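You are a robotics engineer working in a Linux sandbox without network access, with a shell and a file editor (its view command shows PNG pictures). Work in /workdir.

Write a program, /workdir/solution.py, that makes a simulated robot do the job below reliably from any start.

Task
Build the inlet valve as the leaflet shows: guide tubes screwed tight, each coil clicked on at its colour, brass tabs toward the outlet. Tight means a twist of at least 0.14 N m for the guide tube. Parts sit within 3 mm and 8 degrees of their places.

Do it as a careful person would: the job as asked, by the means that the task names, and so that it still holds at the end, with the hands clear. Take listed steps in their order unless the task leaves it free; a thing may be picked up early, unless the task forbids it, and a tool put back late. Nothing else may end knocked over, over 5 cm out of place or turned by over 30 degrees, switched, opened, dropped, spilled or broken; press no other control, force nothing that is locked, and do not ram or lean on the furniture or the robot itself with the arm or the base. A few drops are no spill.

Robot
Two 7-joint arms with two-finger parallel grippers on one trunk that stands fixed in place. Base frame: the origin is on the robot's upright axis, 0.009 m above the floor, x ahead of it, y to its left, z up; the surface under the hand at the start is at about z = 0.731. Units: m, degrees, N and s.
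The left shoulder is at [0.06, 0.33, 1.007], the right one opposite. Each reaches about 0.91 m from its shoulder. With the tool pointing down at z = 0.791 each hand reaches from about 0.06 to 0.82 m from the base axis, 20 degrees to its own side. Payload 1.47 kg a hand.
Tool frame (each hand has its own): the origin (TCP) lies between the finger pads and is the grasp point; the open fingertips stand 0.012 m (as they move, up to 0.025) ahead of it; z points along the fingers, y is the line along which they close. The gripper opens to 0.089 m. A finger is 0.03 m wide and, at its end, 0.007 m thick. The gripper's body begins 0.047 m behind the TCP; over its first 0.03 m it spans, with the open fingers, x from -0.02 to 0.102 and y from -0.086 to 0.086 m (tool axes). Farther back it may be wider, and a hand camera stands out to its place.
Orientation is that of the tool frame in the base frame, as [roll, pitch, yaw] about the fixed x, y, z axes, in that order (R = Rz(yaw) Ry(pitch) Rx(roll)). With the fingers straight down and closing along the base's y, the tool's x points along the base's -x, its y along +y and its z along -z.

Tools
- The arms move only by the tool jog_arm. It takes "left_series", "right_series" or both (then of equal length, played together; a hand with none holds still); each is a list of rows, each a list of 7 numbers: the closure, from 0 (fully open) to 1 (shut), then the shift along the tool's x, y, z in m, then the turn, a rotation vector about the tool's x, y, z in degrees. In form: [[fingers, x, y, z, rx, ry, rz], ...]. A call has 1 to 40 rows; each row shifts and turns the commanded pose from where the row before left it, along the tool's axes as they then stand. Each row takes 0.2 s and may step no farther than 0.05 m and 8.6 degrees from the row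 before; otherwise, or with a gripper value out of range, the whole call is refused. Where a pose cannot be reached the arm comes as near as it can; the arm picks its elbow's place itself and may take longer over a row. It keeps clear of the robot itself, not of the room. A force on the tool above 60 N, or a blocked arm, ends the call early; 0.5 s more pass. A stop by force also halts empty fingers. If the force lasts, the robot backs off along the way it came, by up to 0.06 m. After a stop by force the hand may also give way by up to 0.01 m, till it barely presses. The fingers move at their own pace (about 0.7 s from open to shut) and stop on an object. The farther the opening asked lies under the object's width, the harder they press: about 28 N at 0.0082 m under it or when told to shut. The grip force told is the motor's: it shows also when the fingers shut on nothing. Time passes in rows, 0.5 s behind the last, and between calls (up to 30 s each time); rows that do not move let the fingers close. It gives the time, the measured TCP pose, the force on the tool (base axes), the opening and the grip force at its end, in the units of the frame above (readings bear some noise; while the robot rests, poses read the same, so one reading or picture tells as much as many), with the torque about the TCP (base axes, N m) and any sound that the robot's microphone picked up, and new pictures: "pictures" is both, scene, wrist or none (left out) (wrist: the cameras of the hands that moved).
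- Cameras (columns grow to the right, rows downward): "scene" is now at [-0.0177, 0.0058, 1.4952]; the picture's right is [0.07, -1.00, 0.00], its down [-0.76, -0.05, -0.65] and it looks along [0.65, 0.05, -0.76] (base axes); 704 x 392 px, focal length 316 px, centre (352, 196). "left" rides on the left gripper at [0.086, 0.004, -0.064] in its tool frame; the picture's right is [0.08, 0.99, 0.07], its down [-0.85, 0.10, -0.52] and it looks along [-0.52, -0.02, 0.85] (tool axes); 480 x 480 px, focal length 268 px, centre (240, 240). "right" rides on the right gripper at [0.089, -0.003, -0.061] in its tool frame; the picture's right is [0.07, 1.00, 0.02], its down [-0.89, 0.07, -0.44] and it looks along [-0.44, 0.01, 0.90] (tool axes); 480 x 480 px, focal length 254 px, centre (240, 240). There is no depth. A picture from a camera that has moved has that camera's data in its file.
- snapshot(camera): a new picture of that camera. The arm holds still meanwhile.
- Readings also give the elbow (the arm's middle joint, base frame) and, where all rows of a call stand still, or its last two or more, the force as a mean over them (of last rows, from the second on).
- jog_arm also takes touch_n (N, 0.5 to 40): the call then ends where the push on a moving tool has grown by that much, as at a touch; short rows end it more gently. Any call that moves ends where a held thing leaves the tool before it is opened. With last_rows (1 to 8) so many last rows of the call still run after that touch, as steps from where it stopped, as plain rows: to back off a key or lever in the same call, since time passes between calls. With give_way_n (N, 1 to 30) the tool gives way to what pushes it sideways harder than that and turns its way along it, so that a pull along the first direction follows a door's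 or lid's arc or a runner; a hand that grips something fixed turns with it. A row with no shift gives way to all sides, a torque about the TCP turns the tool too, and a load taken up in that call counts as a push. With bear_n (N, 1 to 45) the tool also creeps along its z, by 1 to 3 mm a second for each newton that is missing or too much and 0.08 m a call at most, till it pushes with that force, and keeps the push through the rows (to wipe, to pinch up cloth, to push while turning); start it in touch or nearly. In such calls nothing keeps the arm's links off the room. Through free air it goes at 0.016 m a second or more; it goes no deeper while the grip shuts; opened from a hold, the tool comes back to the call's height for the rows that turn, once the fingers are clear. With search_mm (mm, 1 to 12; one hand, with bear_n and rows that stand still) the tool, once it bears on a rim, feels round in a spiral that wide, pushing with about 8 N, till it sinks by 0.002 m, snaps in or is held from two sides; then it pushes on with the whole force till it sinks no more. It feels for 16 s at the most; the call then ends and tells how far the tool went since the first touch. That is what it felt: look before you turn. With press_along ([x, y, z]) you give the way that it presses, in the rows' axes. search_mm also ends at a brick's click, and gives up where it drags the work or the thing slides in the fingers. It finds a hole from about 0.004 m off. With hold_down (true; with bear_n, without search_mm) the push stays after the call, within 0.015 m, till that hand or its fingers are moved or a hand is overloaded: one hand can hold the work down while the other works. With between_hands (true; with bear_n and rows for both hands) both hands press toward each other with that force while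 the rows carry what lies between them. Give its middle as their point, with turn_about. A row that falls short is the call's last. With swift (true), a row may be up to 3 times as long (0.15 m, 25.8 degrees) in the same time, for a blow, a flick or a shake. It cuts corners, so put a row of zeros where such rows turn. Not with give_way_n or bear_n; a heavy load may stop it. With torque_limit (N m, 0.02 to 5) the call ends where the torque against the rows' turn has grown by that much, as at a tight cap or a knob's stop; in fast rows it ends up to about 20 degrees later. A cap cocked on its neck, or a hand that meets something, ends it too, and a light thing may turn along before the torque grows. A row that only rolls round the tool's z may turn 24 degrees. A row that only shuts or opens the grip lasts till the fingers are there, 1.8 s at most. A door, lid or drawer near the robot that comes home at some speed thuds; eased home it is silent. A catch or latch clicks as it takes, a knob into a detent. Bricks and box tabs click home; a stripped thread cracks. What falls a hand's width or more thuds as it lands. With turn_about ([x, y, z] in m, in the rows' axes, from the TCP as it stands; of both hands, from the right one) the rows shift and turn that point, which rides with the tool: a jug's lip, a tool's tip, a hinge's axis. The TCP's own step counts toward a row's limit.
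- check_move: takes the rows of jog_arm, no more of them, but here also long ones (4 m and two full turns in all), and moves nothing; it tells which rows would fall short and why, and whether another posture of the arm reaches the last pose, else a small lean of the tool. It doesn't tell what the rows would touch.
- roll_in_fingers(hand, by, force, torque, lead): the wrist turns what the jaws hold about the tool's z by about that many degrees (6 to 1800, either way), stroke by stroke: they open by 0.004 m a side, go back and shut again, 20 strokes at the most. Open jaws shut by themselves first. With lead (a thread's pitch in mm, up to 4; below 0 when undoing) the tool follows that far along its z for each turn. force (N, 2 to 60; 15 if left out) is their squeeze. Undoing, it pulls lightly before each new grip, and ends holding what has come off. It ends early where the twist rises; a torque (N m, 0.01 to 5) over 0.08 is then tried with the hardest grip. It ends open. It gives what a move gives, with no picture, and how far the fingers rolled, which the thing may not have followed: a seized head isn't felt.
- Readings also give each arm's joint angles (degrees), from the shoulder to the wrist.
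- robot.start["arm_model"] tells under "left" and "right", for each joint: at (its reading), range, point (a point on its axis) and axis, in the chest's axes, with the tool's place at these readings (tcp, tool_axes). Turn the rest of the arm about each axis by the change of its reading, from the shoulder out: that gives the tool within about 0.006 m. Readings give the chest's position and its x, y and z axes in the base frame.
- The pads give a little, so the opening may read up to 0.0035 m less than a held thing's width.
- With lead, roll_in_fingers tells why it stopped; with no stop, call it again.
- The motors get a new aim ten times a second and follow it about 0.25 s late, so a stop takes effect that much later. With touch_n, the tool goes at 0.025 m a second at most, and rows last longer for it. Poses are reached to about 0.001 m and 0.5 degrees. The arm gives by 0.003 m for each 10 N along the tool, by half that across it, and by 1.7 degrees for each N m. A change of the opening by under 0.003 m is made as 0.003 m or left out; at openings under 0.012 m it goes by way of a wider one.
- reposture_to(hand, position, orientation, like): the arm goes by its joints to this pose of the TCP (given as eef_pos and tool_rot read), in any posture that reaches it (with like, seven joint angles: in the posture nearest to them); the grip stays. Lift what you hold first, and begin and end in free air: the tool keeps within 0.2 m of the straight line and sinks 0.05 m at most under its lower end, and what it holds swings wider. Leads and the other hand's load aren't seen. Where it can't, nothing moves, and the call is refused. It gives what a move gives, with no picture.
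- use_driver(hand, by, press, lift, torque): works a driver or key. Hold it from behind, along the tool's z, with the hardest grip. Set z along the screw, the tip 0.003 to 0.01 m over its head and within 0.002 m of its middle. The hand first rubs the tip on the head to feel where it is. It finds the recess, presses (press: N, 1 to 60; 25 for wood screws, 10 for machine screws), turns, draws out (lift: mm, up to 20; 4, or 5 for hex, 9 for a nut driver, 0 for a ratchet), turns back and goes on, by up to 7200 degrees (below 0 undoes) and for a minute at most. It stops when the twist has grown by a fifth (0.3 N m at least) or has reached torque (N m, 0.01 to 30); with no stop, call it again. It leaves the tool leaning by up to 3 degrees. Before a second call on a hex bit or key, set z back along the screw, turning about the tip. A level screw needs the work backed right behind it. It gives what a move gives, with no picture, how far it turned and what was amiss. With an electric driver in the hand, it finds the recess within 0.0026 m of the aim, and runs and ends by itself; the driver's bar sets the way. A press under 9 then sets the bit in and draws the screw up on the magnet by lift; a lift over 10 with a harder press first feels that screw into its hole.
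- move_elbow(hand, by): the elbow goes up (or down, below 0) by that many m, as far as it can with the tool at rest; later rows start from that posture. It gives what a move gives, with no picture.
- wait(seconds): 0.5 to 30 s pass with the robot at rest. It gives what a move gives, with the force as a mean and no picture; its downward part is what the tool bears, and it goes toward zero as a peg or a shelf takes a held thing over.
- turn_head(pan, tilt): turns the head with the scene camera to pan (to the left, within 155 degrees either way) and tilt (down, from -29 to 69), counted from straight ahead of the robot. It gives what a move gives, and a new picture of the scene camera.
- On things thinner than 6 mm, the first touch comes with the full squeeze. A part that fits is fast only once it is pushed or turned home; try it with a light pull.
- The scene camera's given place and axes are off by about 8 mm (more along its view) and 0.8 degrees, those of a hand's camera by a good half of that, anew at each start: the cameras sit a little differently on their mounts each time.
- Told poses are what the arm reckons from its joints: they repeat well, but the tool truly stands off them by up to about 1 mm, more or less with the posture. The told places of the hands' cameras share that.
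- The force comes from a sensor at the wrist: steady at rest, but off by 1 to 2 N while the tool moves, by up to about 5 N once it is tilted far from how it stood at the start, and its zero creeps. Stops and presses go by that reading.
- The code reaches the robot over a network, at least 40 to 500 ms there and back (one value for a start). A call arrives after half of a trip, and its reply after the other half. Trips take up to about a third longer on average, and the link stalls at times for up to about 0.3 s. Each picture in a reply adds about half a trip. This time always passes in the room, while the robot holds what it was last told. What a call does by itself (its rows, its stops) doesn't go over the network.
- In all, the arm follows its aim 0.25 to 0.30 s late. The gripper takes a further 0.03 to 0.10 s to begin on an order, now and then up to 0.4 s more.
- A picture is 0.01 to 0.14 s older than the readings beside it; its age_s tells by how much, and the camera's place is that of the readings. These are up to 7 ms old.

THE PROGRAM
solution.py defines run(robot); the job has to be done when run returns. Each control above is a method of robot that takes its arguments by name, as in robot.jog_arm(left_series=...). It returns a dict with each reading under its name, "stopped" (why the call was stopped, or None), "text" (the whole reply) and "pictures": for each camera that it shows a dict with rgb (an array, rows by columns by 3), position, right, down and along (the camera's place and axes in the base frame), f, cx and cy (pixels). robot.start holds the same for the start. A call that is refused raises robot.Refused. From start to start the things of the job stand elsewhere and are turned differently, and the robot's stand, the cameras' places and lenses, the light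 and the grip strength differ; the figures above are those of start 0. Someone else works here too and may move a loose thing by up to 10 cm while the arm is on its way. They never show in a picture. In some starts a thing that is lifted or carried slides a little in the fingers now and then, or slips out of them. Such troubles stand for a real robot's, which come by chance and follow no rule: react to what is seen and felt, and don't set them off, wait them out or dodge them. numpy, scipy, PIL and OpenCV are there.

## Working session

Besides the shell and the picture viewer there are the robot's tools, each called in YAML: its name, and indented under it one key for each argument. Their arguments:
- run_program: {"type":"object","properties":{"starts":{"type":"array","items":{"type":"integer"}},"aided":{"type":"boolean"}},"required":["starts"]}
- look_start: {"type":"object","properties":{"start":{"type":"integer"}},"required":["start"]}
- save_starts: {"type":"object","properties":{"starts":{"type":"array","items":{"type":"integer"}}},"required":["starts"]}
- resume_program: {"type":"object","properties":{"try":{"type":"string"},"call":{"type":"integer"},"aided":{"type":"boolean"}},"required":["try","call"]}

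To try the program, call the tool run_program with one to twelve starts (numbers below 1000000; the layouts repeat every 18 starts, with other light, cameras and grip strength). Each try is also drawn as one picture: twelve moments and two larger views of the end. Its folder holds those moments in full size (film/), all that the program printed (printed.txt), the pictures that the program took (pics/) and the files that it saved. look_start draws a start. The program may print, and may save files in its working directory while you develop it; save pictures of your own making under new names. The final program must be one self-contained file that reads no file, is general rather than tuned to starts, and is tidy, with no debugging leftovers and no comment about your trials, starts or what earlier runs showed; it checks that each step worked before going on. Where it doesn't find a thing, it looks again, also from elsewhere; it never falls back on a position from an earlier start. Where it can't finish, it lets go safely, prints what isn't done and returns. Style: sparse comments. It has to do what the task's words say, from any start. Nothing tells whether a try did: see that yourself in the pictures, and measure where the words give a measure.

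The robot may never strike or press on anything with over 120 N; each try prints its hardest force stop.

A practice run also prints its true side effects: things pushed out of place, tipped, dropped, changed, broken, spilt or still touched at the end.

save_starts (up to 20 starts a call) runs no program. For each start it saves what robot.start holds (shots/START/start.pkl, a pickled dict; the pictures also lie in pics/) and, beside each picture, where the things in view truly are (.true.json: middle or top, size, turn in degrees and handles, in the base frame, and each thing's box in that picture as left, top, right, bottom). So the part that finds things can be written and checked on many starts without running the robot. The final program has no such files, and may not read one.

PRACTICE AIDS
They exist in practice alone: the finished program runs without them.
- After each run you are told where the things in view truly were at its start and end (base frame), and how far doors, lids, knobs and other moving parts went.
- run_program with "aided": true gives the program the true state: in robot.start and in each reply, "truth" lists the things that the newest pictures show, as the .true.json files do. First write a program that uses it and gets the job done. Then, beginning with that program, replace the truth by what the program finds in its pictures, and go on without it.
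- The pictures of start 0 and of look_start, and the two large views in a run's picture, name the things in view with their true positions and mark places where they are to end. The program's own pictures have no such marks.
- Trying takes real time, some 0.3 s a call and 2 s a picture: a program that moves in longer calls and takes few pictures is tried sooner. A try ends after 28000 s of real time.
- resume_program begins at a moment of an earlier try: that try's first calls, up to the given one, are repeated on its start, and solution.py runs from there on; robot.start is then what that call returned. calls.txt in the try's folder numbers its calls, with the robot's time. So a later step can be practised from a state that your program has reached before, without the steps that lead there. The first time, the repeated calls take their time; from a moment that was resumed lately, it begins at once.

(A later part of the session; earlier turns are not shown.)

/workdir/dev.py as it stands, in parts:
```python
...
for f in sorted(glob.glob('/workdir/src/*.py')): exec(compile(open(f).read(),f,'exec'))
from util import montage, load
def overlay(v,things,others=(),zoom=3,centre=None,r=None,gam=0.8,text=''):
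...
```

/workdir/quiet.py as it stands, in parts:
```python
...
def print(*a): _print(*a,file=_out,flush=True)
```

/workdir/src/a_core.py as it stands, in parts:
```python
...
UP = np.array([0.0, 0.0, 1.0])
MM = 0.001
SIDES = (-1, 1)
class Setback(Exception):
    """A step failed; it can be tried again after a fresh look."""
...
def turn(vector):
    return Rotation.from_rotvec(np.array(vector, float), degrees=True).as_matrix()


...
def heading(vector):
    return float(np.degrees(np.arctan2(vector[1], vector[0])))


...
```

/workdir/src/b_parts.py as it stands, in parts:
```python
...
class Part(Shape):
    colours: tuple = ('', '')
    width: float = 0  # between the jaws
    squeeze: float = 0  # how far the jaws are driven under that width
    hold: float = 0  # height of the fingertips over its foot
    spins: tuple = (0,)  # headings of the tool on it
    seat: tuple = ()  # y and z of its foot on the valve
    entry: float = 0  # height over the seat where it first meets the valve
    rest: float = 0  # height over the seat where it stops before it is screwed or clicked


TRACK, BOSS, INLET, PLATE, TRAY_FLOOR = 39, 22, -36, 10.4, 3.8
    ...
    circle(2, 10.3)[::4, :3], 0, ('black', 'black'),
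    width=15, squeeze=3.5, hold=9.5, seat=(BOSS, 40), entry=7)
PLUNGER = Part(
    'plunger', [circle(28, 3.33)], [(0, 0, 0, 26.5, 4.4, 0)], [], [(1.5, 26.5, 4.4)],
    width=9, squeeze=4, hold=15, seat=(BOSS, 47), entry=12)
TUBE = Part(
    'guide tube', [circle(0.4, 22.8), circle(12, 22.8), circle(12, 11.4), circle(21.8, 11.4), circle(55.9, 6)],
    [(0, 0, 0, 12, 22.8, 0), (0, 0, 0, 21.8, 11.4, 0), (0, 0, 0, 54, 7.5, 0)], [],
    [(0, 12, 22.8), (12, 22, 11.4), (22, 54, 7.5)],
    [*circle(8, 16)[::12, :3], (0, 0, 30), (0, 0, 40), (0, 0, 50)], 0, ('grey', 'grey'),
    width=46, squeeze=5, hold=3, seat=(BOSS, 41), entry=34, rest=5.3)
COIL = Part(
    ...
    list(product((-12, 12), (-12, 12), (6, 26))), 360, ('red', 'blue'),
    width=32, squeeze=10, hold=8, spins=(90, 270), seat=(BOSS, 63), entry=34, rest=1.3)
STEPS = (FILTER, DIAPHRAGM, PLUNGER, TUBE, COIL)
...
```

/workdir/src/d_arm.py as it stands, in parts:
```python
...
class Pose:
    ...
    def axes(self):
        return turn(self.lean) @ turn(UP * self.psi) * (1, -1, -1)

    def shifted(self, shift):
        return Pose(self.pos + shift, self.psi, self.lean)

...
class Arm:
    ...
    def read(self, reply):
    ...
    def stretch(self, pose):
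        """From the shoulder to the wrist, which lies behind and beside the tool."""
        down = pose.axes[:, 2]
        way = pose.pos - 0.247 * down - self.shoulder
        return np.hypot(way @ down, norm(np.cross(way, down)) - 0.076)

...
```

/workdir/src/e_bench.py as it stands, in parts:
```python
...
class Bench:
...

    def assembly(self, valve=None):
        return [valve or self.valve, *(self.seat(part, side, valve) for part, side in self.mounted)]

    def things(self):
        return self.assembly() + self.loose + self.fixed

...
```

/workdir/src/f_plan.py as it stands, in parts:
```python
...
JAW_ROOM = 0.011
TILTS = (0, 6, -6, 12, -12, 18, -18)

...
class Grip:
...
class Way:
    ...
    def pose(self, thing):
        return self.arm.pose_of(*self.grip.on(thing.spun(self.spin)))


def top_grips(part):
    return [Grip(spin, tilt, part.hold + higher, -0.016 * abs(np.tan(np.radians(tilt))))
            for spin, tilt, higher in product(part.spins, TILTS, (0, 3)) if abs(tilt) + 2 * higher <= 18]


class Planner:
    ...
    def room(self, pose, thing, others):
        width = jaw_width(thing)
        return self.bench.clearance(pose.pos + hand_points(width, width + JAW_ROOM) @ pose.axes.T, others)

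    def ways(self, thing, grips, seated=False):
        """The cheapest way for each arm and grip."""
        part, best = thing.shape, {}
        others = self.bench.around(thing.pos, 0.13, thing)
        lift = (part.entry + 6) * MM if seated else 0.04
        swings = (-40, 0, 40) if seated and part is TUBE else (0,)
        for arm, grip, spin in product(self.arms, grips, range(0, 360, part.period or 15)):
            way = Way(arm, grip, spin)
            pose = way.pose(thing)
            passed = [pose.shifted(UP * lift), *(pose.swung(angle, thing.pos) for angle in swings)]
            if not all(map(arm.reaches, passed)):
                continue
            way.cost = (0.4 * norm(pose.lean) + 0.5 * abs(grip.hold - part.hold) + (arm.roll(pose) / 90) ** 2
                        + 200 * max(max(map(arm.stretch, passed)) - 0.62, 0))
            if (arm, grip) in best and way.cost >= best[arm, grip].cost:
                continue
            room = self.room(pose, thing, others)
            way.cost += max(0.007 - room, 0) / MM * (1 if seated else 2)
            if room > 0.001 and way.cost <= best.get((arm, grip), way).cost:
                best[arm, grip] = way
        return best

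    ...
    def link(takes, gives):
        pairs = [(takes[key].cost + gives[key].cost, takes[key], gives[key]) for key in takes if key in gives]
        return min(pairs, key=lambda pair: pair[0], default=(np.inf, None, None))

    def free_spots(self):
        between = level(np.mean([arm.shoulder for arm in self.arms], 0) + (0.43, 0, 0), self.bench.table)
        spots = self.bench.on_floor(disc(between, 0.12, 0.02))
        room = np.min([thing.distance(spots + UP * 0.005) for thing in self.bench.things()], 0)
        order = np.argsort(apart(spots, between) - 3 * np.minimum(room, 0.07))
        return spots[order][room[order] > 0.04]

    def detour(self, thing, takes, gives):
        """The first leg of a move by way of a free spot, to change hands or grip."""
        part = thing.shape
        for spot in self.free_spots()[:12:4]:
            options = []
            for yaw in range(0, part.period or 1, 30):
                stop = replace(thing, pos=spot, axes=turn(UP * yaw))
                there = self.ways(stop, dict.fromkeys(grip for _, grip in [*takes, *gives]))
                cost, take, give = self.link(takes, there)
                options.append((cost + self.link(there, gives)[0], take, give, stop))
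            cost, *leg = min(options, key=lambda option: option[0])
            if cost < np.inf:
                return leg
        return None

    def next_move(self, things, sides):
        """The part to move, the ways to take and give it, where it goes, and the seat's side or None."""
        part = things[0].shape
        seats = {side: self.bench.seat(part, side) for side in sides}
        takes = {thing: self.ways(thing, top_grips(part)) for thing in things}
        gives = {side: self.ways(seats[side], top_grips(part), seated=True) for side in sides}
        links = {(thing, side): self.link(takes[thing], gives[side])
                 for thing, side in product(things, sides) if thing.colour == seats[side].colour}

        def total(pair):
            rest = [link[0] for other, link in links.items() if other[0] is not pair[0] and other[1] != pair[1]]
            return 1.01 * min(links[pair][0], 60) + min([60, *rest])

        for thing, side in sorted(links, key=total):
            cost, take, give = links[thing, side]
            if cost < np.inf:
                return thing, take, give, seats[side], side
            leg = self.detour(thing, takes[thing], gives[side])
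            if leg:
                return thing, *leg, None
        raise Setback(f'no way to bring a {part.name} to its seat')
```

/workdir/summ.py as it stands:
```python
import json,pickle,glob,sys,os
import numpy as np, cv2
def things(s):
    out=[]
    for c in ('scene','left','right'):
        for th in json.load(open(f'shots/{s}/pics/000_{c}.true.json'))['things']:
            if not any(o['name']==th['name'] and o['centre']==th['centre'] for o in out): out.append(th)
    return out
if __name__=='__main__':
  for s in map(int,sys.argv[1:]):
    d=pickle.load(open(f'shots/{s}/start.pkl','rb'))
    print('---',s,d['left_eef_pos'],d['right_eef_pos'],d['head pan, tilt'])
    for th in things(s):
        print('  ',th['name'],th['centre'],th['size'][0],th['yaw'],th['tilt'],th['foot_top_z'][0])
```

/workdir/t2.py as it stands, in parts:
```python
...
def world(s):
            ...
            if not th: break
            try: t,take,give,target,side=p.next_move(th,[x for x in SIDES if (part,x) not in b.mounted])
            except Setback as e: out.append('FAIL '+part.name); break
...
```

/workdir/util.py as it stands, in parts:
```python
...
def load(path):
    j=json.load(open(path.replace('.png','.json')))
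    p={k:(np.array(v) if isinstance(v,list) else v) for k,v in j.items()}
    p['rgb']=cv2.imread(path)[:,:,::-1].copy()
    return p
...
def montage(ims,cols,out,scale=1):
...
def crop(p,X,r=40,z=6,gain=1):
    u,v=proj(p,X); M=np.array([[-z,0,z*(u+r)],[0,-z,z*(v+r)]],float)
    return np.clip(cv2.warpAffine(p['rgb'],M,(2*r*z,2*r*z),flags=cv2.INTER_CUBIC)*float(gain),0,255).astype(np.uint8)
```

```bash
cd /workdir; cat runs/016*/e.txt
```

```text
up [670.2  57.2 834.8] [670.6  57.3 834.5] [-0.14 -0.03  0.  ] [-0.14 -0.03  0.  ] [ 0.2  0.2 -0.2] 0.0133 3.1 [0.671, 0.057, 0.807] 0 [0.026, 0.026, 0.019]
x [670.45  57.2  834.8 ] [670.6  57.3 834.4] [-0.14 -0.03  0.  ] [-0.14 -0.03  0.  ] [ 0.   0.4 -0.2] 0.0133 3.1 [0.671, 0.057, 0.807] 0 [0.026, 0.026, 0.019]
x [670.7  57.2 834.8] [670.6  57.3 834.4] [-0.14 -0.03  0.  ] [-0.14 -0.03  0.  ] [0.3 0.4 0.1] 0.0133 2.5 [0.671, 0.057, 0.807] 0 [0.026, 0.026, 0.019]
x [670.95  57.2  834.8 ] [670.6  57.3 834.4] [-0.14 -0.03  0.  ] [-0.14 -0.03  0.  ] [-0.1  0.3 -0.2] 0.0133 3.0 [0.671, 0.057, 0.807] 0 [0.026, 0.026, 0.019]
x [671.2  57.2 834.8] [671.1  57.3 834.9] [-0.14 -0.03  0.  ] [-0.14 -0.03  0.  ] [ 0.   0.1 -0.1] 0.0133 3.1 [0.671, 0.057, 0.807] 0 [0.026, 0.026, 0.019]
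x [671.45  57.2  834.8 ] [671.1  57.3 834.9] [-0.14 -0.03  0.  ] [-0.14 -0.03  0.  ] [0.  0.3 0. ] 0.0133 2.7 [0.671, 0.057, 0.807] 0 [0.026, 0.026, 0.019]
x [671.7  57.2 834.8] [672.3  57.3 834.8] [-0.14 -0.03  0.  ] [-0.14 -0.03  0.  ] [-0.1  0.5 -0.1] 0.0133 2.3 [0.672, 0.057, 0.807] 0 [0.026, 0.026, 0.019]
x [671.95  57.2  834.8 ] [672.3  57.3 834.9] [-0.14 -0.03  0.  ] [-0.14 -0.03  0.  ] [ 0.2  0.5 -0.1] 0.0133 3.2 [0.672, 0.057, 0.807] 0 [0.026, 0.026, 0.019]
x [672.2  57.2 834.8] [672.3  57.3 834.9] [-0.14 -0.03  0.  ] [-0.14 -0.03  0.  ] [0.2 0.3 0. ] 0.0133 3.0 [0.672, 0.057, 0.807] 0 [0.026, 0.026, 0.019]
x [672.45  57.2  834.8 ] [672.3  57.3 834.9] [-0.14 -0.03  0.  ] [-0.14 -0.03  0.  ] [0.2 0.5 0.1] 0.0133 2.7 [0.672, 0.057, 0.807] 0 [0.026, 0.026, 0.019]
x [672.7  57.2 834.8] [672.3  57.3 834.9] [-0.14 -0.03  0.  ] [-0.14 -0.03  0.  ] [ 0.3  0.4 -0.1] 0.0133 3.1 [0.672, 0.057, 0.807] 0 [0.026, 0.026, 0.019]
x [672.45  57.2  834.8 ] [672.3  57.3 834.9] [-0.14 -0.03  0.  ] [-0.14 -0.03  0.  ] [0.  0.4 0. ] 0.0133 2.8 [0.672, 0.057, 0.807] 0 [0.026, 0.026, 0.019]
x [672.2  57.2 834.8] [672.3  57.3 834.9] [-0.14 -0.03  0.  ] [-0.14 -0.03  0.  ] [ 0.   0.4 -0.1] 0.0133 2.7 [0.672, 0.057, 0.807] 0 [0.026, 0.026, 0.019]
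x [671.95  57.2  834.8 ] [672.3  57.3 834.9] [-0.14 -0.03  0.  ] [-0.14 -0.03  0.  ] [ 0.1  0.3 -0.1] 0.0133 3.0 [0.672, 0.057, 0.807] 0 [0.026, 0.026, 0.019]
x [671.7  57.2 834.8] [672.3  57.3 834.9] [-0.14 -0.03  0.  ] [-0.14 -0.03  0.  ] [-0.1  0.5 -0.2] 0.0133 3.0 [0.672, 0.057, 0.807] 0 [0.026, 0.026, 0.019]
x [671.45  57.2  834.8 ] [672.3  57.3 834.9] [-0.14 -0.03  0.  ] [-0.14 -0.03  0.  ] [0.1 0.4 0.3] 0.0133 2.8 [0.672, 0.057, 0.807] 0 [0.026, 0.026, 0.019]
x [671.2  57.2 834.8] [671.3  57.3 834.7] [-0.14 -0.03  0.  ] [-0.14 -0.03  0.  ] [0.  0.6 0.2] 0.0133 2.7 [0.671, 0.057, 0.807] 0 [0.026, 0.026, 0.019]
x [670.95  57.2  834.8 ] [671.3  57.3 834.7] [-0.14 -0.03  0.  ] [-0.14 -0.03  0.  ] [-0.1  0.5  0. ] 0.0133 2.8 [0.671, 0.057, 0.807] 0 [0.026, 0.026, 0.019]
x [670.7  57.2 834.8] [671.3  57.3 834.7] [-0.14 -0.03  0.  ] [-0.14 -0.03  0.  ] [0.1 0.4 0.2] 0.0133 2.4 [0.671, 0.057, 0.807] 0 [0.026, 0.026, 0.019]
x [670.45  57.2  834.8 ] [671.3  57.3 834.7] [-0.14 -0.03  0.  ] [-0.14 -0.03  0.  ] [0.1 0.5 0.2] 0.0133 2.9 [0.671, 0.057, 0.807] 0 [0.026, 0.026, 0.019]
x [670.2  57.2 834.8] [670.1  57.3 834.7] [-0.14 -0.03  0.  ] [-0.14 -0.03  0.  ] [0.2 0.6 0.1] 0.0133 2.6 [0.67, 0.057, 0.807] 0 [0.026, 0.026, 0.019]
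y [670.2   57.45 834.8 ] [670.1  57.3 834.6] [-0.14 -0.03  0.  ] [-0.14 -0.03  0.  ] [0.3 0.4 0.1] 0.0133 3.0 [0.67, 0.057, 0.807] 0 [0.026, 0.026, 0.019]
y [670.2  57.7 834.8] [670.1  57.3 834.6] [-0.14 -0.03  0.  ] [-0.14 -0.03  0.  ] [0.1 0.2 0. ] 0.0133 2.9 [0.67, 0.057, 0.807] 0 [0.026, 0.026, 0.019]
y [670.2   57.95 834.8 ] [670.1  57.3 834.6] [-0.14 -0.03  0.  ] [-0.14 -0.03  0.  ] [0.4 0.6 0.3] 0.0133 2.9 [0.67, 0.057, 0.807] 0 [0.026, 0.026, 0.019]
y [670.2  58.2 834.8] [670.1  58.3 834.9] [-0.14 -0.03  0.  ] [-0.14 -0.03  0.  ] [0.2 0.3 0.1] 0.0133 3.1 [0.67, 0.058, 0.807] 0 [0.026, 0.026, 0.019]
y [670.2   58.45 834.8 ] [670.   58.2 834.8] [-0.14 -0.03  0.  ] [-0.14 -0.03  0.  ] [0.2 0.3 0.1] 0.0133 2.7 [0.67, 0.058, 0.807] 0 [0.026, 0.026, 0.019]
y [670.2  58.7 834.8] [670.1  58.3 834.8] [-0.14 -0.03  0.  ] [-0.14 -0.03  0.  ] [0.2 0.5 0.4] 0.0133 3.2 [0.67, 0.058, 0.807] 0 [0.026, 0.026, 0.019]
y [670.2   58.95 834.8 ] [670.   58.2 834.8] [-0.14 -0.03  0.  ] [-0.14 -0.03  0.  ] [0.4 0.3 0. ] 0.0133 3.3 [0.67, 0.058, 0.807] 0 [0.026, 0.026, 0.019]
y [670.2  59.2 834.8] [671.1  59.3 834.5] [-0.14 -0.03  0.  ] [-0.14 -0.03  0.  ] [-0.1  0.4 -0.1] 0.0133 2.8 [0.671, 0.059, 0.807] 0 [0.026, 0.026, 0.019]
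y [670.2   59.45 834.8 ] [671.1  59.2 834.6] [-0.14 -0.03  0.  ] [-0.14 -0.03  0.  ] [0.  0.4 0. ] 0.0133 2.8 [0.671, 0.059, 0.807] 0 [0.026, 0.026, 0.019]
y [670.2  59.7 834.8] [671.1  59.2 834.6] [-0.14 -0.03  0.  ] [-0.14 -0.03  0.  ] [0.  0.  0.2] 0.0133 2.5 [0.671, 0.059, 0.807] 0 [0.026, 0.026, 0.019]
y [670.2   59.45 834.8 ] [671.2  59.3 834.6] [-0.14 -0.03  0.  ] [-0.14 -0.03  0.  ] [0.1 0.5 0. ] 0.0133 2.4 [0.671, 0.059, 0.807] 0 [0.026, 0.026, 0.019]
y [670.2  59.2 834.8] [671.1  59.2 834.6] [-0.14 -0.03  0.  ] [-0.14 -0.03  0.  ] [0.  0.6 0.1] 0.0133 2.7 [0.671, 0.059, 0.807] 0 [0.026, 0.026, 0.019]
y [670.2   58.95 834.8 ] [671.2  59.3 834.6] [-0.14 -0.03  0.  ] [-0.14 -0.03  0.  ] [0.  0.5 0.2] 0.0133 2.7 [0.671, 0.059, 0.807] 0 [0.026, 0.026, 0.019]
y [670.2  58.7 834.8] [669.9  58.1 834.5] [-0.14 -0.03  0.  ] [-0.14 -0.03  0.  ] [ 0.   0.4 -0.1] 0.0133 3.0 [0.67, 0.058, 0.807] 0 [0.026, 0.026, 0.019]
y [670.2   58.45 834.8 ] [669.9  58.1 834.5] [-0.14 -0.03  0.  ] [-0.14 -0.03  0.  ] [ 0.   0.5 -0.1] 0.0133 3.1 [0.67, 0.058, 0.807] 0 [0.026, 0.026, 0.019]
y [670.2  58.2 834.8] [669.9  58.1 834.5] [-0.14 -0.03  0.  ] [-0.14 -0.03  0.  ] [-0.2  0.6 -0.4] 0.0133 2.8 [0.67, 0.058, 0.807] 0 [0.026, 0.026, 0.019]
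y [670.2   57.95 834.8 ] [669.9  58.1 834.5] [-0.14 -0.03  0.  ] [-0.14 -0.03  0.  ] [0.2 0.5 0. ] 0.0133 2.9 [0.67, 0.058, 0.807] 0 [0.026, 0.026, 0.019]
y [670.2  57.7 834.8] [669.9  58.1 834.5] [-0.14 -0.03  0.  ] [-0.14 -0.03  0.  ] [-0.1  0.4 -0.1] 0.0133 2.7 [0.67, 0.058, 0.807] 0 [0.026, 0.026, 0.019]
y [670.2   57.45 834.8 ] [670.1  57.4 834.7] [-0.14 -0.03  0.  ] [-0.14 -0.03  0.  ] [ 0.3  0.1 -0.1] 0.0133 3.0 [0.67, 0.057, 0.807] 0 [0.026, 0.026, 0.019]
y [670.2  57.2 834.8] [670.1  57.4 834.8] [-0.14 -0.03  0.  ] [-0.14 -0.03  0.  ] [ 0.3  0.4 -0.2] 0.0133 3.2 [0.67, 0.057, 0.807] 0 [0.026, 0.026, 0.019]
lean [670.2  57.2 834.8] [670.1  57.4 834.8] [-0.14  0.12  0.  ] [-0.14 -0.03  0.  ] [ 0.3  0.2 -0.1] 0.0133 2.6 [0.67, 0.057, 0.807] 0 [0.026, 0.026, 0.019]
lean [670.2  57.2 834.8] [670.1  57.4 834.8] [-0.14  0.27  0.  ] [-0.14 -0.03  0.  ] [0.2 0.4 0.1] 0.0133 2.7 [0.67, 0.057, 0.807] 0 [0.026, 0.026, 0.019]
lean [670.2  57.2 834.8] [670.2  57.4 834.8] [-0.14  0.42  0.  ] [-0.19  0.46  0.  ] [0.2 0.4 0.1] 0.0133 2.8 [0.67, 0.057, 0.807] 0 [0.026, 0.026, 0.019]
lean [670.2  57.2 834.8] [670.2  57.4 834.7] [-0.14  0.57  0.  ] [-0.19  0.46  0.  ] [0.2 0.6 0.3] 0.0133 3.2 [0.67, 0.057, 0.807] 0 [0.026, 0.026, 0.019]
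lean [670.2  57.2 834.8] [670.2  57.4 834.7] [-0.14  0.72  0.  ] [-0.19  0.46  0.  ] [0.2 0.6 0. ] 0.0133 2.9 [0.67, 0.057, 0.807] 0 [0.026, 0.026, 0.019]
lean [670.2  57.2 834.8] [670.3  57.4 834.7] [-0.14  0.87  0.  ] [-0.1  1.   0. ] [0.2 0.4 0.3] 0.0133 2.6 [0.67, 0.057, 0.807] 1 [0.026, 0.026, 0.019]
lean [670.2  57.2 834.8] [670.3  57.4 834.8] [-0.14  1.02  0.  ] [-0.1  1.   0. ] [0.2 0.5 0. ] 0.0133 2.6 [0.67, 0.057, 0.807] 1 [0.026, 0.026, 0.019]
lean [670.2  57.2 834.8] [670.3  57.4 834.7] [-0.14  1.17  0.  ] [-0.1  1.   0. ] [0.1 0.3 0.1] 0.0133 3.1 [0.67, 0.057, 0.807] 1 [0.026, 0.026, 0.019]
lean [670.2  57.2 834.8] [670.3  57.4 834.7] [-0.14  1.02  0.  ] [-0.1  1.   0. ] [ 0.1  0.6 -0.1] 0.0133 2.8 [0.67, 0.057, 0.807] 1 [0.026, 0.026, 0.019]
lean [670.2  57.2 834.8] [670.3  57.4 834.7] [-0.14  0.87  0.  ] [-0.1  1.   0. ] [0.3 0.5 0.2] 0.0133 2.6 [0.67, 0.057, 0.807] 1 [0.026, 0.026, 0.019]
lean [670.2  57.2 834.8] [670.3  57.4 834.7] [-0.14  0.72  0.  ] [-0.1  1.   0. ] [0.5 0.5 0.2] 0.0133 3.2 [0.67, 0.057, 0.807] 1 [0.026, 0.026, 0.019]
lean [670.2  57.2 834.8] [670.1  57.4 834.7] [-0.14  0.57  0.  ] [-0.19  0.46  0.  ] [ 0.1  0.6 -0.1] 0.0133 3.4 [0.67, 0.057, 0.807] 0 [0.026, 0.026, 0.019]
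lean [670.2  57.2 834.8] [670.1  57.4 834.7] [-0.14  0.42  0.  ] [-0.19  0.46  0.  ] [0.  0.5 0.2] 0.0133 3.4 [0.67, 0.057, 0.807] 0 [0.026, 0.026, 0.019]
lean [670.2  57.2 834.8] [670.1  57.4 834.7] [-0.14  0.27  0.  ] [-0.19  0.46  0.  ] [0.1 0.7 0.2] 0.0133 3.0 [0.67, 0.057, 0.807] 0 [0.026, 0.026, 0.019]
lean [670.2  57.2 834.8] [670.   57.4 834.7] [-0.14  0.12  0.  ] [-0.14 -0.03  0.  ] [0.3 0.2 0. ] 0.0133 3.1 [0.67, 0.057, 0.807] 0 [0.026, 0.026, 0.019]
lean [670.2  57.2 834.8] [670.   57.4 834.7] [-0.14 -0.03  0.  ] [-0.14 -0.03  0.  ] [0.1 0.1 0.1] 0.0133 2.6 [0.67, 0.057, 0.807] 0 [0.026, 0.026, 0.019]
w [670.2  57.2 834.8] [670.6  57.3 834.9] [-0.14 -0.03  0.  ] [-0.14 -0.03  0.  ] [0.  0.4 0.4] 0.0107 9.1 [0.671, 0.057, 0.807] 0 [0.026, 0.026, 0.019]
w [670.2  57.2 834.8] [670.6  57.3 834.8] [-0.14 -0.03  0.  ] [-0.14 -0.03  0.  ] [0.  0.6 0.3] 0.0092 20.1 [0.671, 0.057, 0.807] 0 [0.026, 0.026, 0.019]
w [670.2  57.2 834.8] [670.5  57.3 834.8] [-0.14 -0.03  0.  ] [-0.14 -0.03  0.  ] [0.2 0.4 0.2] 0.0092 20.6 [0.671, 0.057, 0.807] 0 [0.026, 0.026, 0.019]
```

```bash
cd /workdir && ls runs/016_start5/pics | grep png | tail -5; python - <<'EOF'
from dev import *
F=sorted(glob.glob('runs/016_start5/pics/*left.png'))[-4:]
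ims=[crop(load(f),np.array([0.671,0.057,0.807]),50,4,1.5) for f in F]
montage(ims,4,'pics/a.png')
EOF
```

```text
103_left.png
164_left.png
165_left.png
166_left.pngTraceback (most recent call last):
  File "<stdin>", line 3, in <module>
NameError: name 'crop' is not defined
```

View /workdir/pics/a.png

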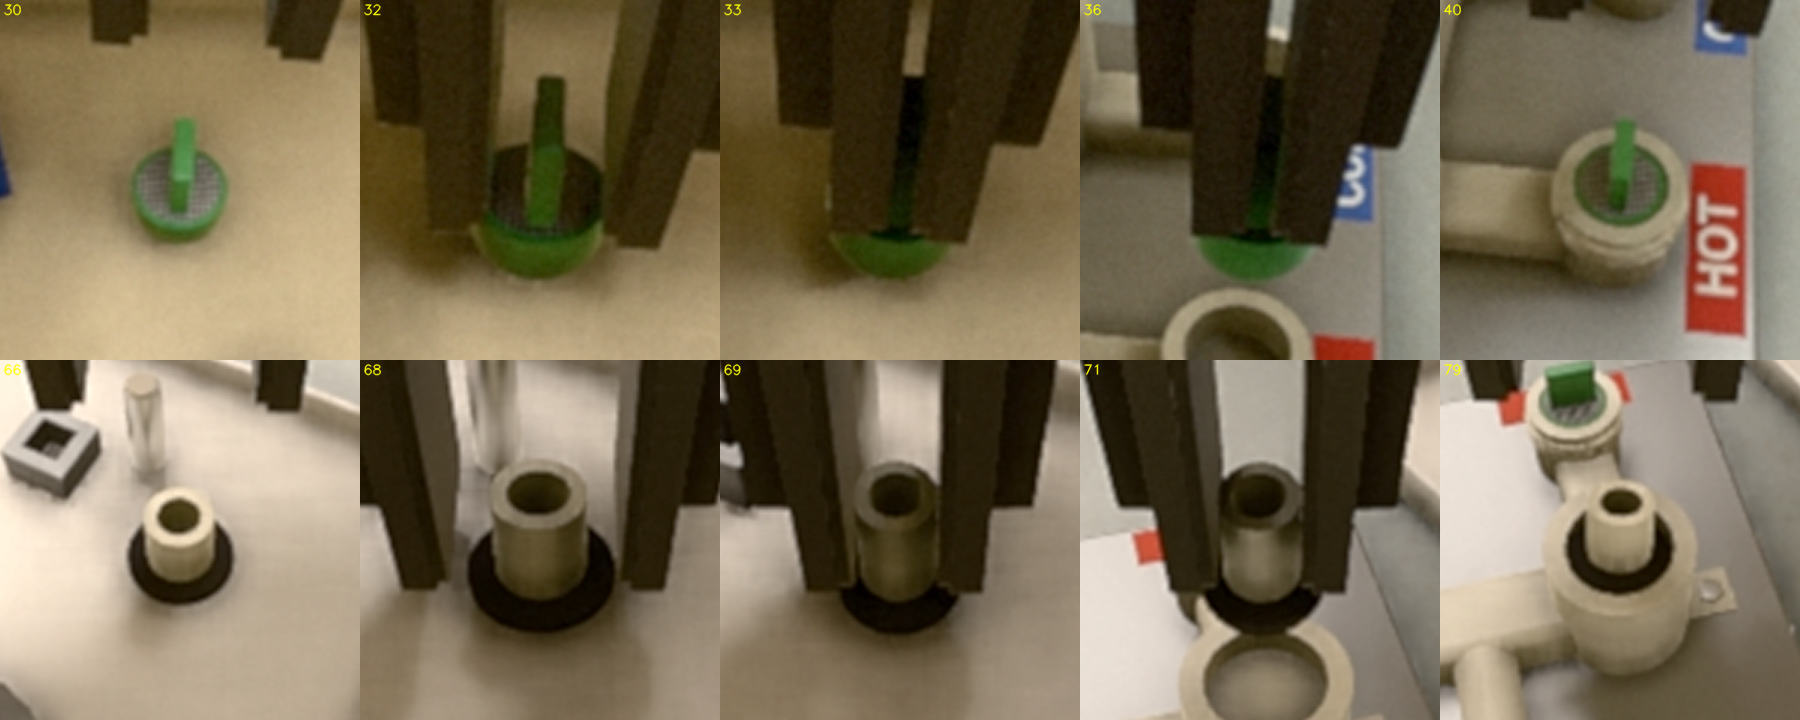

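```bash
cd /workdir && sed -i 's/from util import montage, load/from util import montage, load, crop/' dev.py && rm pics/a.png; python - <<'EOF'
from dev import *
F=sorted(glob.glob('runs/016_start5/pics/*left.png'))[-4:]
ims=[crop(load(f),np.array([0.671,0.057,0.807]),50,4,1.5) for f in F]
montage(ims,4,'pics/a.png')
EOF
```

```text
(no output)
```

View /workdir/pics/a.png

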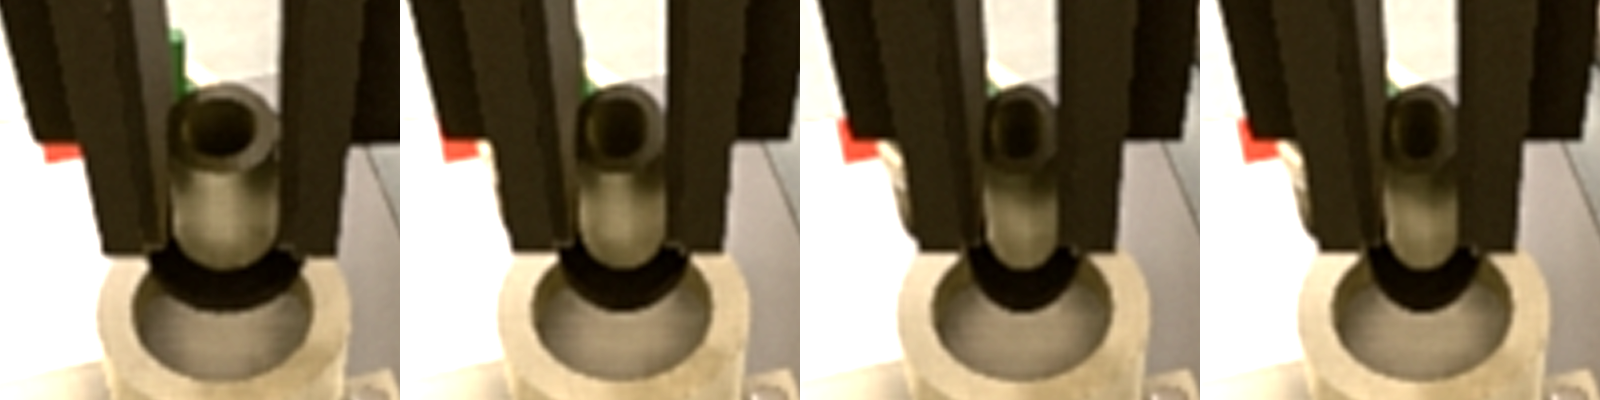

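```bash
cd /workdir && python - <<'EOF'
import glob,json,collections
c=collections.Counter()
for f in glob.glob('shots/*/pics/*.true.json'):
    j=json.load(open(f))
    T=j if isinstance(j,list) else j.get('things',j)
    for t in T:
        if t.get('tilt'): c[t['name'],t['tilt']]+=1
print(c)
EOF
python - <<'EOF'
from t2 import *
b,p=world(15)
print(b.valve.pos,heading(b.valve.axes[:,0]),b.valve.size)
for part in STEPS[:3]:
    b.mounted+= [(part,-1),(part,1)]
b.loose=[t for t in b.loose if t.shape not in STEPS[:3]]
for side in SIDES:
    seat=b.seat(TUBE,side); print(side,seat.pos)
    for arm in p.arms:
        print(arm.name,[ (t,round(min(arm.stretch(Way(arm,Grip(0,t,3,0),sp).pose(seat).shifted(UP*0.04)) for sp in range(0,360,15)),3)) for t in (0,6,12,18,24)])
for s in range(18):
    b,p=world(s)
    print(s,[[round(arm.stretch(Way(arm,Grip(0,0,3,0),0).pose(b.seat(TUBE,side)).shifted(UP*0.04)),3) for arm in p.arms] for side in SIDES], b.valve.pos, round(heading(b.valve.axes[:,0])))
EOF
```

```text
Counter()
[0.66 0.14 0.74] -49.00000000000001 1.052941176470588
-1 [0.65 0.19 0.79]
left [(0, np.float64(0.541)), (6, np.float64(0.512)), (12, np.float64(0.484)), (18, np.float64(0.457)), (24, np.float64(0.432))]
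right [(0, np.float64(0.716)), (6, np.float64(0.687)), (12, np.float64(0.659)), (18, np.float64(0.633)), (24, np.float64(0.608))]
1 [0.71 0.13 0.79]
left [(0, np.float64(0.609)), (6, np.float64(0.58)), (12, np.float64(0.552)), (18, np.float64(0.525)), (24, np.float64(0.5))]
right [(0, np.float64(0.72)), (6, np.float64(0.691)), (12, np.float64(0.664)), (18, np.float64(0.637)), (24, np.float64(0.613))]
0 [[np.float64(0.55), np.float64(0.647)], [np.float64(0.571), np.float64(0.591)]] [0.61 0.06 0.73] -100
1 [[np.float64(0.568), np.float64(0.597)], [np.float64(0.647), np.float64(0.631)]] [ 0.64 -0.01  0.74] -35
2 [[np.float64(0.564), np.float64(0.6)], [np.float64(0.614), np.float64(0.581)]] [ 0.61 -0.    0.74] -75
3 [[np.float64(0.688), np.float64(0.631)], [np.float64(0.725), np.float64(0.598)]] [ 0.68 -0.1   0.74] -96
4 [[np.float64(0.661), np.float64(0.672)], [np.float64(0.68), np.float64(0.621)]] [ 0.69 -0.02  0.73] -105
5 [[np.float64(0.597), np.float64(0.651)], [np.float64(0.612), np.float64(0.593)]] [0.64 0.03 0.73] -107
6 [[np.float64(0.536), np.float64(0.695)], [np.float64(0.572), np.float64(0.657)]] [0.63 0.12 0.73] -81
7 [[np.float64(0.643), np.float64(0.561)], [np.float64(0.711), np.float64(0.569)]] [ 0.64 -0.13  0.73] -65
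8 [[np.float64(0.543), np.float64(0.699)], [np.float64(0.545), np.float64(0.631)]] [0.61 0.13 0.74] -108
9 [[np.float64(0.567), np.float64(0.703)], [np.float64(0.603), np.float64(0.668)]] [0.65 0.1  0.74] -82
10 [[np.float64(0.605), np.float64(0.667)], [np.float64(0.619), np.float64(0.612)]] [0.65 0.04 0.75] -105
11 [[np.float64(0.616), np.float64(0.598)], [np.float64(0.648), np.float64(0.557)]] [ 0.62 -0.05  0.75] -98
12 [[np.float64(0.589), np.float64(0.644)], [np.float64(0.586), np.float64(0.577)]] [0.62 0.04 0.74] -120
13 [[np.float64(0.654), np.float64(0.675)], [np.float64(0.674), np.float64(0.631)]] [ 0.69 -0.01  0.73] -102
14 [[np.float64(0.588), np.float64(0.63)], [np.float64(0.593), np.float64(0.569)]] [0.62 0.02 0.75] -115
15 [[np.float64(0.541), np.float64(0.716)], [np.float64(0.609), np.float64(0.72)]] [0.66 0.14 0.74] -49
16 [[np.float64(0.544), np.float64(0.753)], [np.float64(0.603), np.float64(0.75)]] [0.67 0.18 0.75] -52
17 [[np.float64(0.483), np.float64(0.571)], [np.float64(0.563), np.float64(0.593)]] [0.57 0.04 0.74] -38
```

```bash
cd /workdir && python - <<'EOF'
import re
def sub(f,a,b):
    s=open(f).read(); assert s.count(a)==1,(f,a,s.count(a)); open(f,'w').write(s.replace(a,b))
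sub('src/b_parts.py','width=15, squeeze=3.5, hold=9.5','width=15, squeeze=8, hold=9.5')
sub('src/b_parts.py','squeeze=10, hold=8,','squeeze=10, hold=12,')
sub('src/f_plan.py','''            room = self.room(pose, thing, others)
            way.cost += max(0.007 - room, 0) / MM * (1 if seated else 2)
            if room > 0.001 and way.cost <= best.get((arm, grip), way).cost:
''','''            way.cost += max(6 - self.room(pose.shifted(UP * 0.004), thing, others) / MM, 0) * (1 if seated else 2)
            if way.cost <= best.get((arm, grip), way).cost and self.room(pose, thing, others) > 0.001:
''')
sub('src/f_plan.py','TILTS = (0, 6, -6, 12, -12, 18, -18)','TILTS = (0, 6, -6, 12, -12, 18, -18, 24, -24)')
sub('src/f_plan.py','if abs(tilt) + 2 * higher <= 18]','if abs(tilt) + 4 * higher <= 24]')
sub('src/f_plan.py','''    def next_move(self, things, sides):
        """The part to move, the ways to take and give it, where it goes, and the seat's side or None."""
        part = things[0].shape
        seats = {side: self.bench.seat(part, side) for side in sides}
        takes = {thing: self.ways(thing, top_grips(part)) for thing in things}
        gives = {side: self.ways(seats[side], top_grips(part), seated=True) for side in sides}
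        links = {(thing, side): self.link(takes[thing], gives[side])
                 for thing, side in product(things, sides) if thing.colour == seats[side].colour}
''','''    def next_move(self, part, takes):
        """The thing to move, the ways to take and give it, where it goes, and the seat's side or None."""
        seats = {side: self.bench.seat(part, side) for side in self.bench.open_sides(part)}
        gives = {side: self.ways(seats[side], top_grips(part), seated=True) for side in seats}
        links = {(thing, side): self.link(takes[thing], gives[side])
                 for thing, side in product(takes, seats) if thing.colour == seats[side].colour}
''')
sub('src/e_bench.py','''    def assembly(self''','''    def open_sides(self, part):
        return [side for side in SIDES if (part, side) not in self.mounted]

    def assembly(self''')
sub('t2.py','p.next_move(th,[x for x in SIDES if (part,x) not in b.mounted])','p.next_move(part,{t:p.ways(t,top_grips(part)) for t in th})')
EOF
cat > ed.py <<'EOF'
def sub(f,a,b):
    if '/' not in f and not f.endswith('.py'):
        import glob; f=glob.glob(f'/workdir/src/{f}_*.py')[0]
    s=open(f).read(); assert s.count(a)==1,(f,a,s.count(a)); open(f,'w').write(s.replace(a,b))
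def block(f,start,end,new):
    """replace from start up to (not including) end"""
    import glob; f=glob.glob(f'/workdir/src/{f}_*.py')[0] if not f.endswith('.py') else f
    s=open(f).read(); assert s.count(start)==1,(start,s.count(start)); i=s.index(start); j=s.index(end,i+len(start)) if end else len(s)
    open(f,'w').write(s[:i]+new+s[j:])
EOF
python t2.py
```

```text
0 fR(1,0) fL(1,1) dL(0,0) dR(0,0) pL(0,0) pR(0,0) gR(0,1) gL(0,1) cR6(3,5) cL*(0,0) cR(0,0) 11
1 fL(0,0) fR(0,0) dR(0,2) dL^(2,2) pL(0,0) pR(0,2) gL(0,1) gR(0,4) cR*(0,0) cL(0,1) cL*(0,0) cR(0,3) 10
2 fL(0,0) fR(0,1) dR(0,0) dL(2,0) pL(0,0) pR(0,0) gR(0,2) gL(0,2) cR(0,0) cL(1,0) 9
3 fR(0,1) fL(0,3) dR(0,0) dL12(5,7) pR(0,0) pL12(5,7) gR(0,1) gL18(7,9) cR(0,3) cL24(10,12) 7
4 fR(0,0) fL(0,1) dR(0,0) dL6(2,4) pR(0,0) pL6(2,5) gR(6,2) gL6(2,6) cR12(5,8) cL*(0,0) cR(0,1) 6
5 fL(0,1) fR(1,0) dR(0,0) dL(0,0) pR(0,0) pL(0,0) gL(0,1) gR(3,1) cR(2,0) cL*(0,1) cL(1,0) 10
6 fL(1,1) fR(1,0) dL(0,0) dL^(3,2) pL(0,0) pL(0,0) gL(1,1) gR6(2,6) cL(1,0) cR6(3,6) 9
7 fL(0,0) fR(8,1) dR(0,0) dL6(2,2) pR(0,0) pR(3,0) gR(0,1) gL6(2,3) cR(2,0) cR12(5,5) 10
8 fR(0,0) fL(9,1) dL(0,0) dR(0,2) pL(0,0) pR(0,2) gL(0,1) gR(0,3) cL(3,0) cR(0,5) 13
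9 fL(0,0) dL(0,0) dL6(5,2) pL(0,0) gL(0,2) gR12(5,6) cL(1,0) cR*(0,0) cL(0,0) 7
10 fR(1,0) fL(0,1) dR(0,0) dL(0,0) pR(0,0) pL(0,0) gL(0,1) gR(2,1) cR(0,0) cL(1,0) 8
11 fR(0,0) fL(0,1) dL(0,0) dR^(2,2) pR(0,0) pL(0,0) gL(0,2) gR(0,2) cR(2,0) cL6(3,4) 13
12 fR(0,0) fL(0,1) dR(0,0) dL(2,0) pR(0,0) pL(0,0) gR(0,1) gL(1,2) cR(0,0) cL(2,0) 12
13 fR(0,1) fL(0,1) dR(0,2) dL6(2,3) pR(0,2) pL6(2,3) gR(0,4) gL12(7,5) cL6(3,5) cR*-12(7,5) cR(0,3) 8
14 fR(0,0) fL-6(13,3) dL(0,0) dR(2,0) pL(0,0) pR(0,0) gL(0,2) gR6^(5,4) cL(2,0) cR(1,4) 13
15 fL(0,0) fR*(1,0) fL(0,0) dL(0,0) dL(2,0) pL18(9,7) gL(0,1) gR24(13,12) cL(0,2) cR*(1,0) cL(0,0) 7
16 fL(0,0) fR*(0,0) fL(0,0) dL(0,0) dL^(2,2) pL(0,0) pL6(6,2) gL(0,1) gL18(9,7) cL(0,2) cR*12(5,5) cL(0,0) 8
17 fL(0,0) fR(0,1) dR(0,0) dL(1,0) pL(0,0) pR(0,0) gR(0,1) gL(0,1) cR(1,0) cL(1,1) 8
```

```bash
cd /workdir && python - <<'EOF'
from ed import *
sub('b','''    rest: float = 0  # height over the seat where it stops before it is screwed or clicked
''','''    rest: float = 0  # height over the seat where it stops before it is screwed or clicked
    stopover: float = 8  # the cost of setting it down on the way
''')
sub('b','seat=(BOSS, 47), entry=12)','seat=(BOSS, 47), entry=12, stopover=25)')
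sub('b','entry=34, rest=5.3)','entry=34, rest=5.3, stopover=3)')
block('f','    def detour(',None,'''    def detour(self, thing, takes, gives):
        """The cost and first leg of a move by way of a free spot, to change hands or grip."""
        part, best = thing.shape, (np.inf,)
        for spot in self.free_spots()[:12:4]:
            for yaw in range(0, part.period or 1, 30):
                stop = replace(thing, pos=spot, axes=turn(UP * yaw))
                there = self.ways(stop, dict.fromkeys(grip for _, grip in [*takes, *gives]))
                cost, take, give = self.link(takes, there)
                cost += part.stopover + self.link(there, gives)[0]
                if cost < best[0]:
                    best = cost, take, give, stop, None
            if best[0] < np.inf:
                break
        return best

    def next_move(self, part, takes, regrip=False):
        """The thing to move, the ways to take and give it, where it goes, and the seat's side or None."""
        seats = {side: self.bench.seat(part, side) for side in self.bench.open_sides(part)}
        gives = {side: self.ways(seats[side], top_grips(part), seated=True) for side in seats}
        links = {(thing, side): self.link(takes[thing], gives[side])
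                 for thing, side in product(takes, seats) if thing.colour == seats[side].colour}

        def total(pair):
            rest = [link[0] for other, link in links.items() if other[0] is not pair[0] and other[1] != pair[1]]
            return 1.01 * min(links[pair][0], 30) + min([30, *rest])

        for thing, side in sorted(links, key=total):
            move = (np.inf,) if regrip else (*links[thing, side], seats[side], side)
            if move[0] > part.stopover + 2:
                move = min(move, self.detour(thing, takes[thing], gives[side]), key=lambda option: option[0])
            if move[0] < np.inf:
                return thing, *move[1:]
        raise Setback(f'no way to bring a {part.name} to its seat')
''')
EOF
python t2.py
```

```text
0 fR(1,0) fL(1,1) dL(0,0) dR(0,0) pL(0,0) pR(0,0) gR(0,1) gL(0,1) cR6(3,5) cL*(0,0) cR(0,0) 12
1 fL(0,0) fR(0,0) dR(0,2) dL^(2,2) pL(0,0) pR(0,2) gL(0,1) gR(0,4) cR*(0,0) cL(0,1) cL*(0,0) cR(0,3) 11
2 fL(0,0) fR(0,1) dR(0,0) dL(2,0) pL(0,0) pR(0,0) gR(0,2) gL(0,2) cR(0,0) cL(1,0) 11
3 fR(0,1) fL(0,3) dR(0,0) dL*(0,0) dR(0,2) pR(0,0) pL12(5,7) gR(0,1) gL*(0,0) gR(0,4) cR(0,3) cL*(2,0) cR(0,0) 9
4 fR(0,0) fL(0,1) dR(0,0) dL6(2,4) pR(0,0) pL6(2,5) gR(6,2) gL6(2,6) cR12(5,8) cL*(0,0) cR(0,1) 7
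5 fL(0,1) fR(1,0) dR(0,0) dL(0,0) pR(0,0) pL(0,0) gL(0,1) gR(3,1) cR(2,0) cL*(0,1) cL(1,0) 13
6 fL(1,1) fR(1,0) dL(0,0) dL^(3,2) pL(0,0) pL(0,0) gL(1,1) gR*(0,0) gL(0,1) cL(1,0) cR6(3,6) 12
7 fL(0,0) fR(8,1) dR(0,0) dL6(2,2) pR(0,0) pR(3,0) gR(0,1) gL*(0,0) gR(0,1) cR(2,0) cR12(5,5) 10
8 fR(0,0) fL(9,1) dL(0,0) dR(0,2) pL(0,0) pR(0,2) gL(0,1) gR(0,3) cL(3,0) cR(0,5) 13
9 fL(0,0) dL(0,0) dL6(5,2) pL(0,0) gL(0,2) gR*(0,0) gL(0,1) cL(1,0) cR*(0,0) cL(0,0) 10
10 fR(1,0) fL(0,1) dR(0,0) dL(0,0) pR(0,0) pL(0,0) gL(0,1) gR(2,1) cR(0,0) cL(1,0) 11
11 fR(0,0) fL(0,1) dL(0,0) dR^(2,2) pR(0,0) pL(0,0) gL(0,2) gR(0,2) cR(2,0) cL6(3,4) 12
12 fR(0,0) fL(0,1) dR(0,0) dL(2,0) pR(0,0) pL(0,0) gR(0,1) gL(1,2) cR(0,0) cL(2,0) 12
13 fR(0,1) fL(0,1) dR(0,2) dL6(2,3) pR(0,2) pL6(2,3) gR(0,4) gL12(7,5) cL6(3,5) cR*-12(7,5) cR(0,3) 10
14 fR(0,0) fL-6(13,3) dL(0,0) dR(2,0) pL(0,0) pR(0,0) gL(0,2) gR6^(5,4) cL(2,0) cR(1,4) 16
15 fL(0,0) fR*(1,0) fL(0,0) dL(0,0) dL(2,0) pL18(9,7) gL(0,1) gR24(13,12) cL(0,2) cR*(1,0) cL(0,0) 9
16 fL(0,0) fR*(0,0) fL(0,0) dL(0,0) dL^(2,2) pL(0,0) pL6(6,2) gL(0,1) gL18(9,7) cL(0,2) cR*12(5,5) cL(0,0) 9
17 fL(0,0) fR(0,1) dR(0,0) dL(1,0) pL(0,0) pR(0,0) gR(0,1) gL(0,1) cR(1,0) cL(1,1) 10
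```

```bash
cd /workdir && python - <<'EOF'
from t2 import *
for s in (15,16):
    b,p=world(s)
    b.loose=[t for t in b.loose if t.shape not in STEPS[:3]]
    for t in b.loose: print(t.name,t.pos*1000)
    for t in b.loose:
        if t.shape is TUBE: print({(a.name,g.tilt,g.hold):round(float(w.cost),1) for (a,g),w in p.ways(t,top_grips(TUBE)).items()})
    print(p.free_spots()[:12:4])
EOF
```

```text
grey guide tube [683. 511. 749.]
red coil [ 738.18 -175.41  749.  ]
grey guide tube [695. -73. 749.]
blue coil [731.72 401.64 749.  ]
tray [ 678. -169.  745.]
{('left', 0, 3): 0.0, ('left', 0, 6): 1.5, ('left', 6, 3): 2.4, ('left', 6, 6): 3.9, ('left', -6, 3): 2.4, ('left', -6, 6): 3.9, ('left', 12, 3): 4.8, ('left', 12, 6): 6.3, ('left', -12, 3): 5.0, ('left', -12, 6): 6.5, ('left', 18, 3): 7.2, ('left', -18, 3): 7.9, ('left', 24, 3): 9.6, ('left', -24, 3): 10.3}
{('right', 24, 3): 12.8, ('right', -24, 3): 14.1}
[[0.49 0.   0.74]
 [0.47 0.   0.74]
 [0.51 0.02 0.74]]
grey guide tube [645. 480. 751.]
red coil [767.49 -95.81 751.  ]
grey guide tube [756. -36. 751.]
blue coil [694.57 426.06 751.  ]
tray [648. 430. 747.]
tray [722. -69. 747.]
{('left', 0, 3): 0.0, ('left', 0, 6): 1.5, ('left', 6, 3): 2.4, ('left', 6, 6): 3.9, ('left', -6, 3): 2.4, ('left', -6, 6): 3.9, ('left', 12, 3): 4.8, ('left', 12, 6): 6.3, ('left', -12, 3): 4.8, ('left', -12, 6): 6.3, ('left', 18, 3): 7.2, ('left', -18, 3): 7.2, ('left', 24, 3): 9.6, ('left', -24, 3): 9.9}
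{('left', 18, 3): 9.1, ('left', 24, 3): 9.6, ('left', -24, 3): 13.2, ('right', 12, 3): 9.1, ('right', 12, 6): 8.7, ('right', -12, 3): 16.7, ('right', -12, 6): 17.7, ('right', 18, 3): 7.3, ('right', -18, 3): 9.6, ('right', 24, 3): 9.7, ('right', -24, 3): 12.0}
[[ 0.49 -0.    0.75]
 [ 0.47 -0.    0.75]
 [ 0.51  0.02  0.75]]
```

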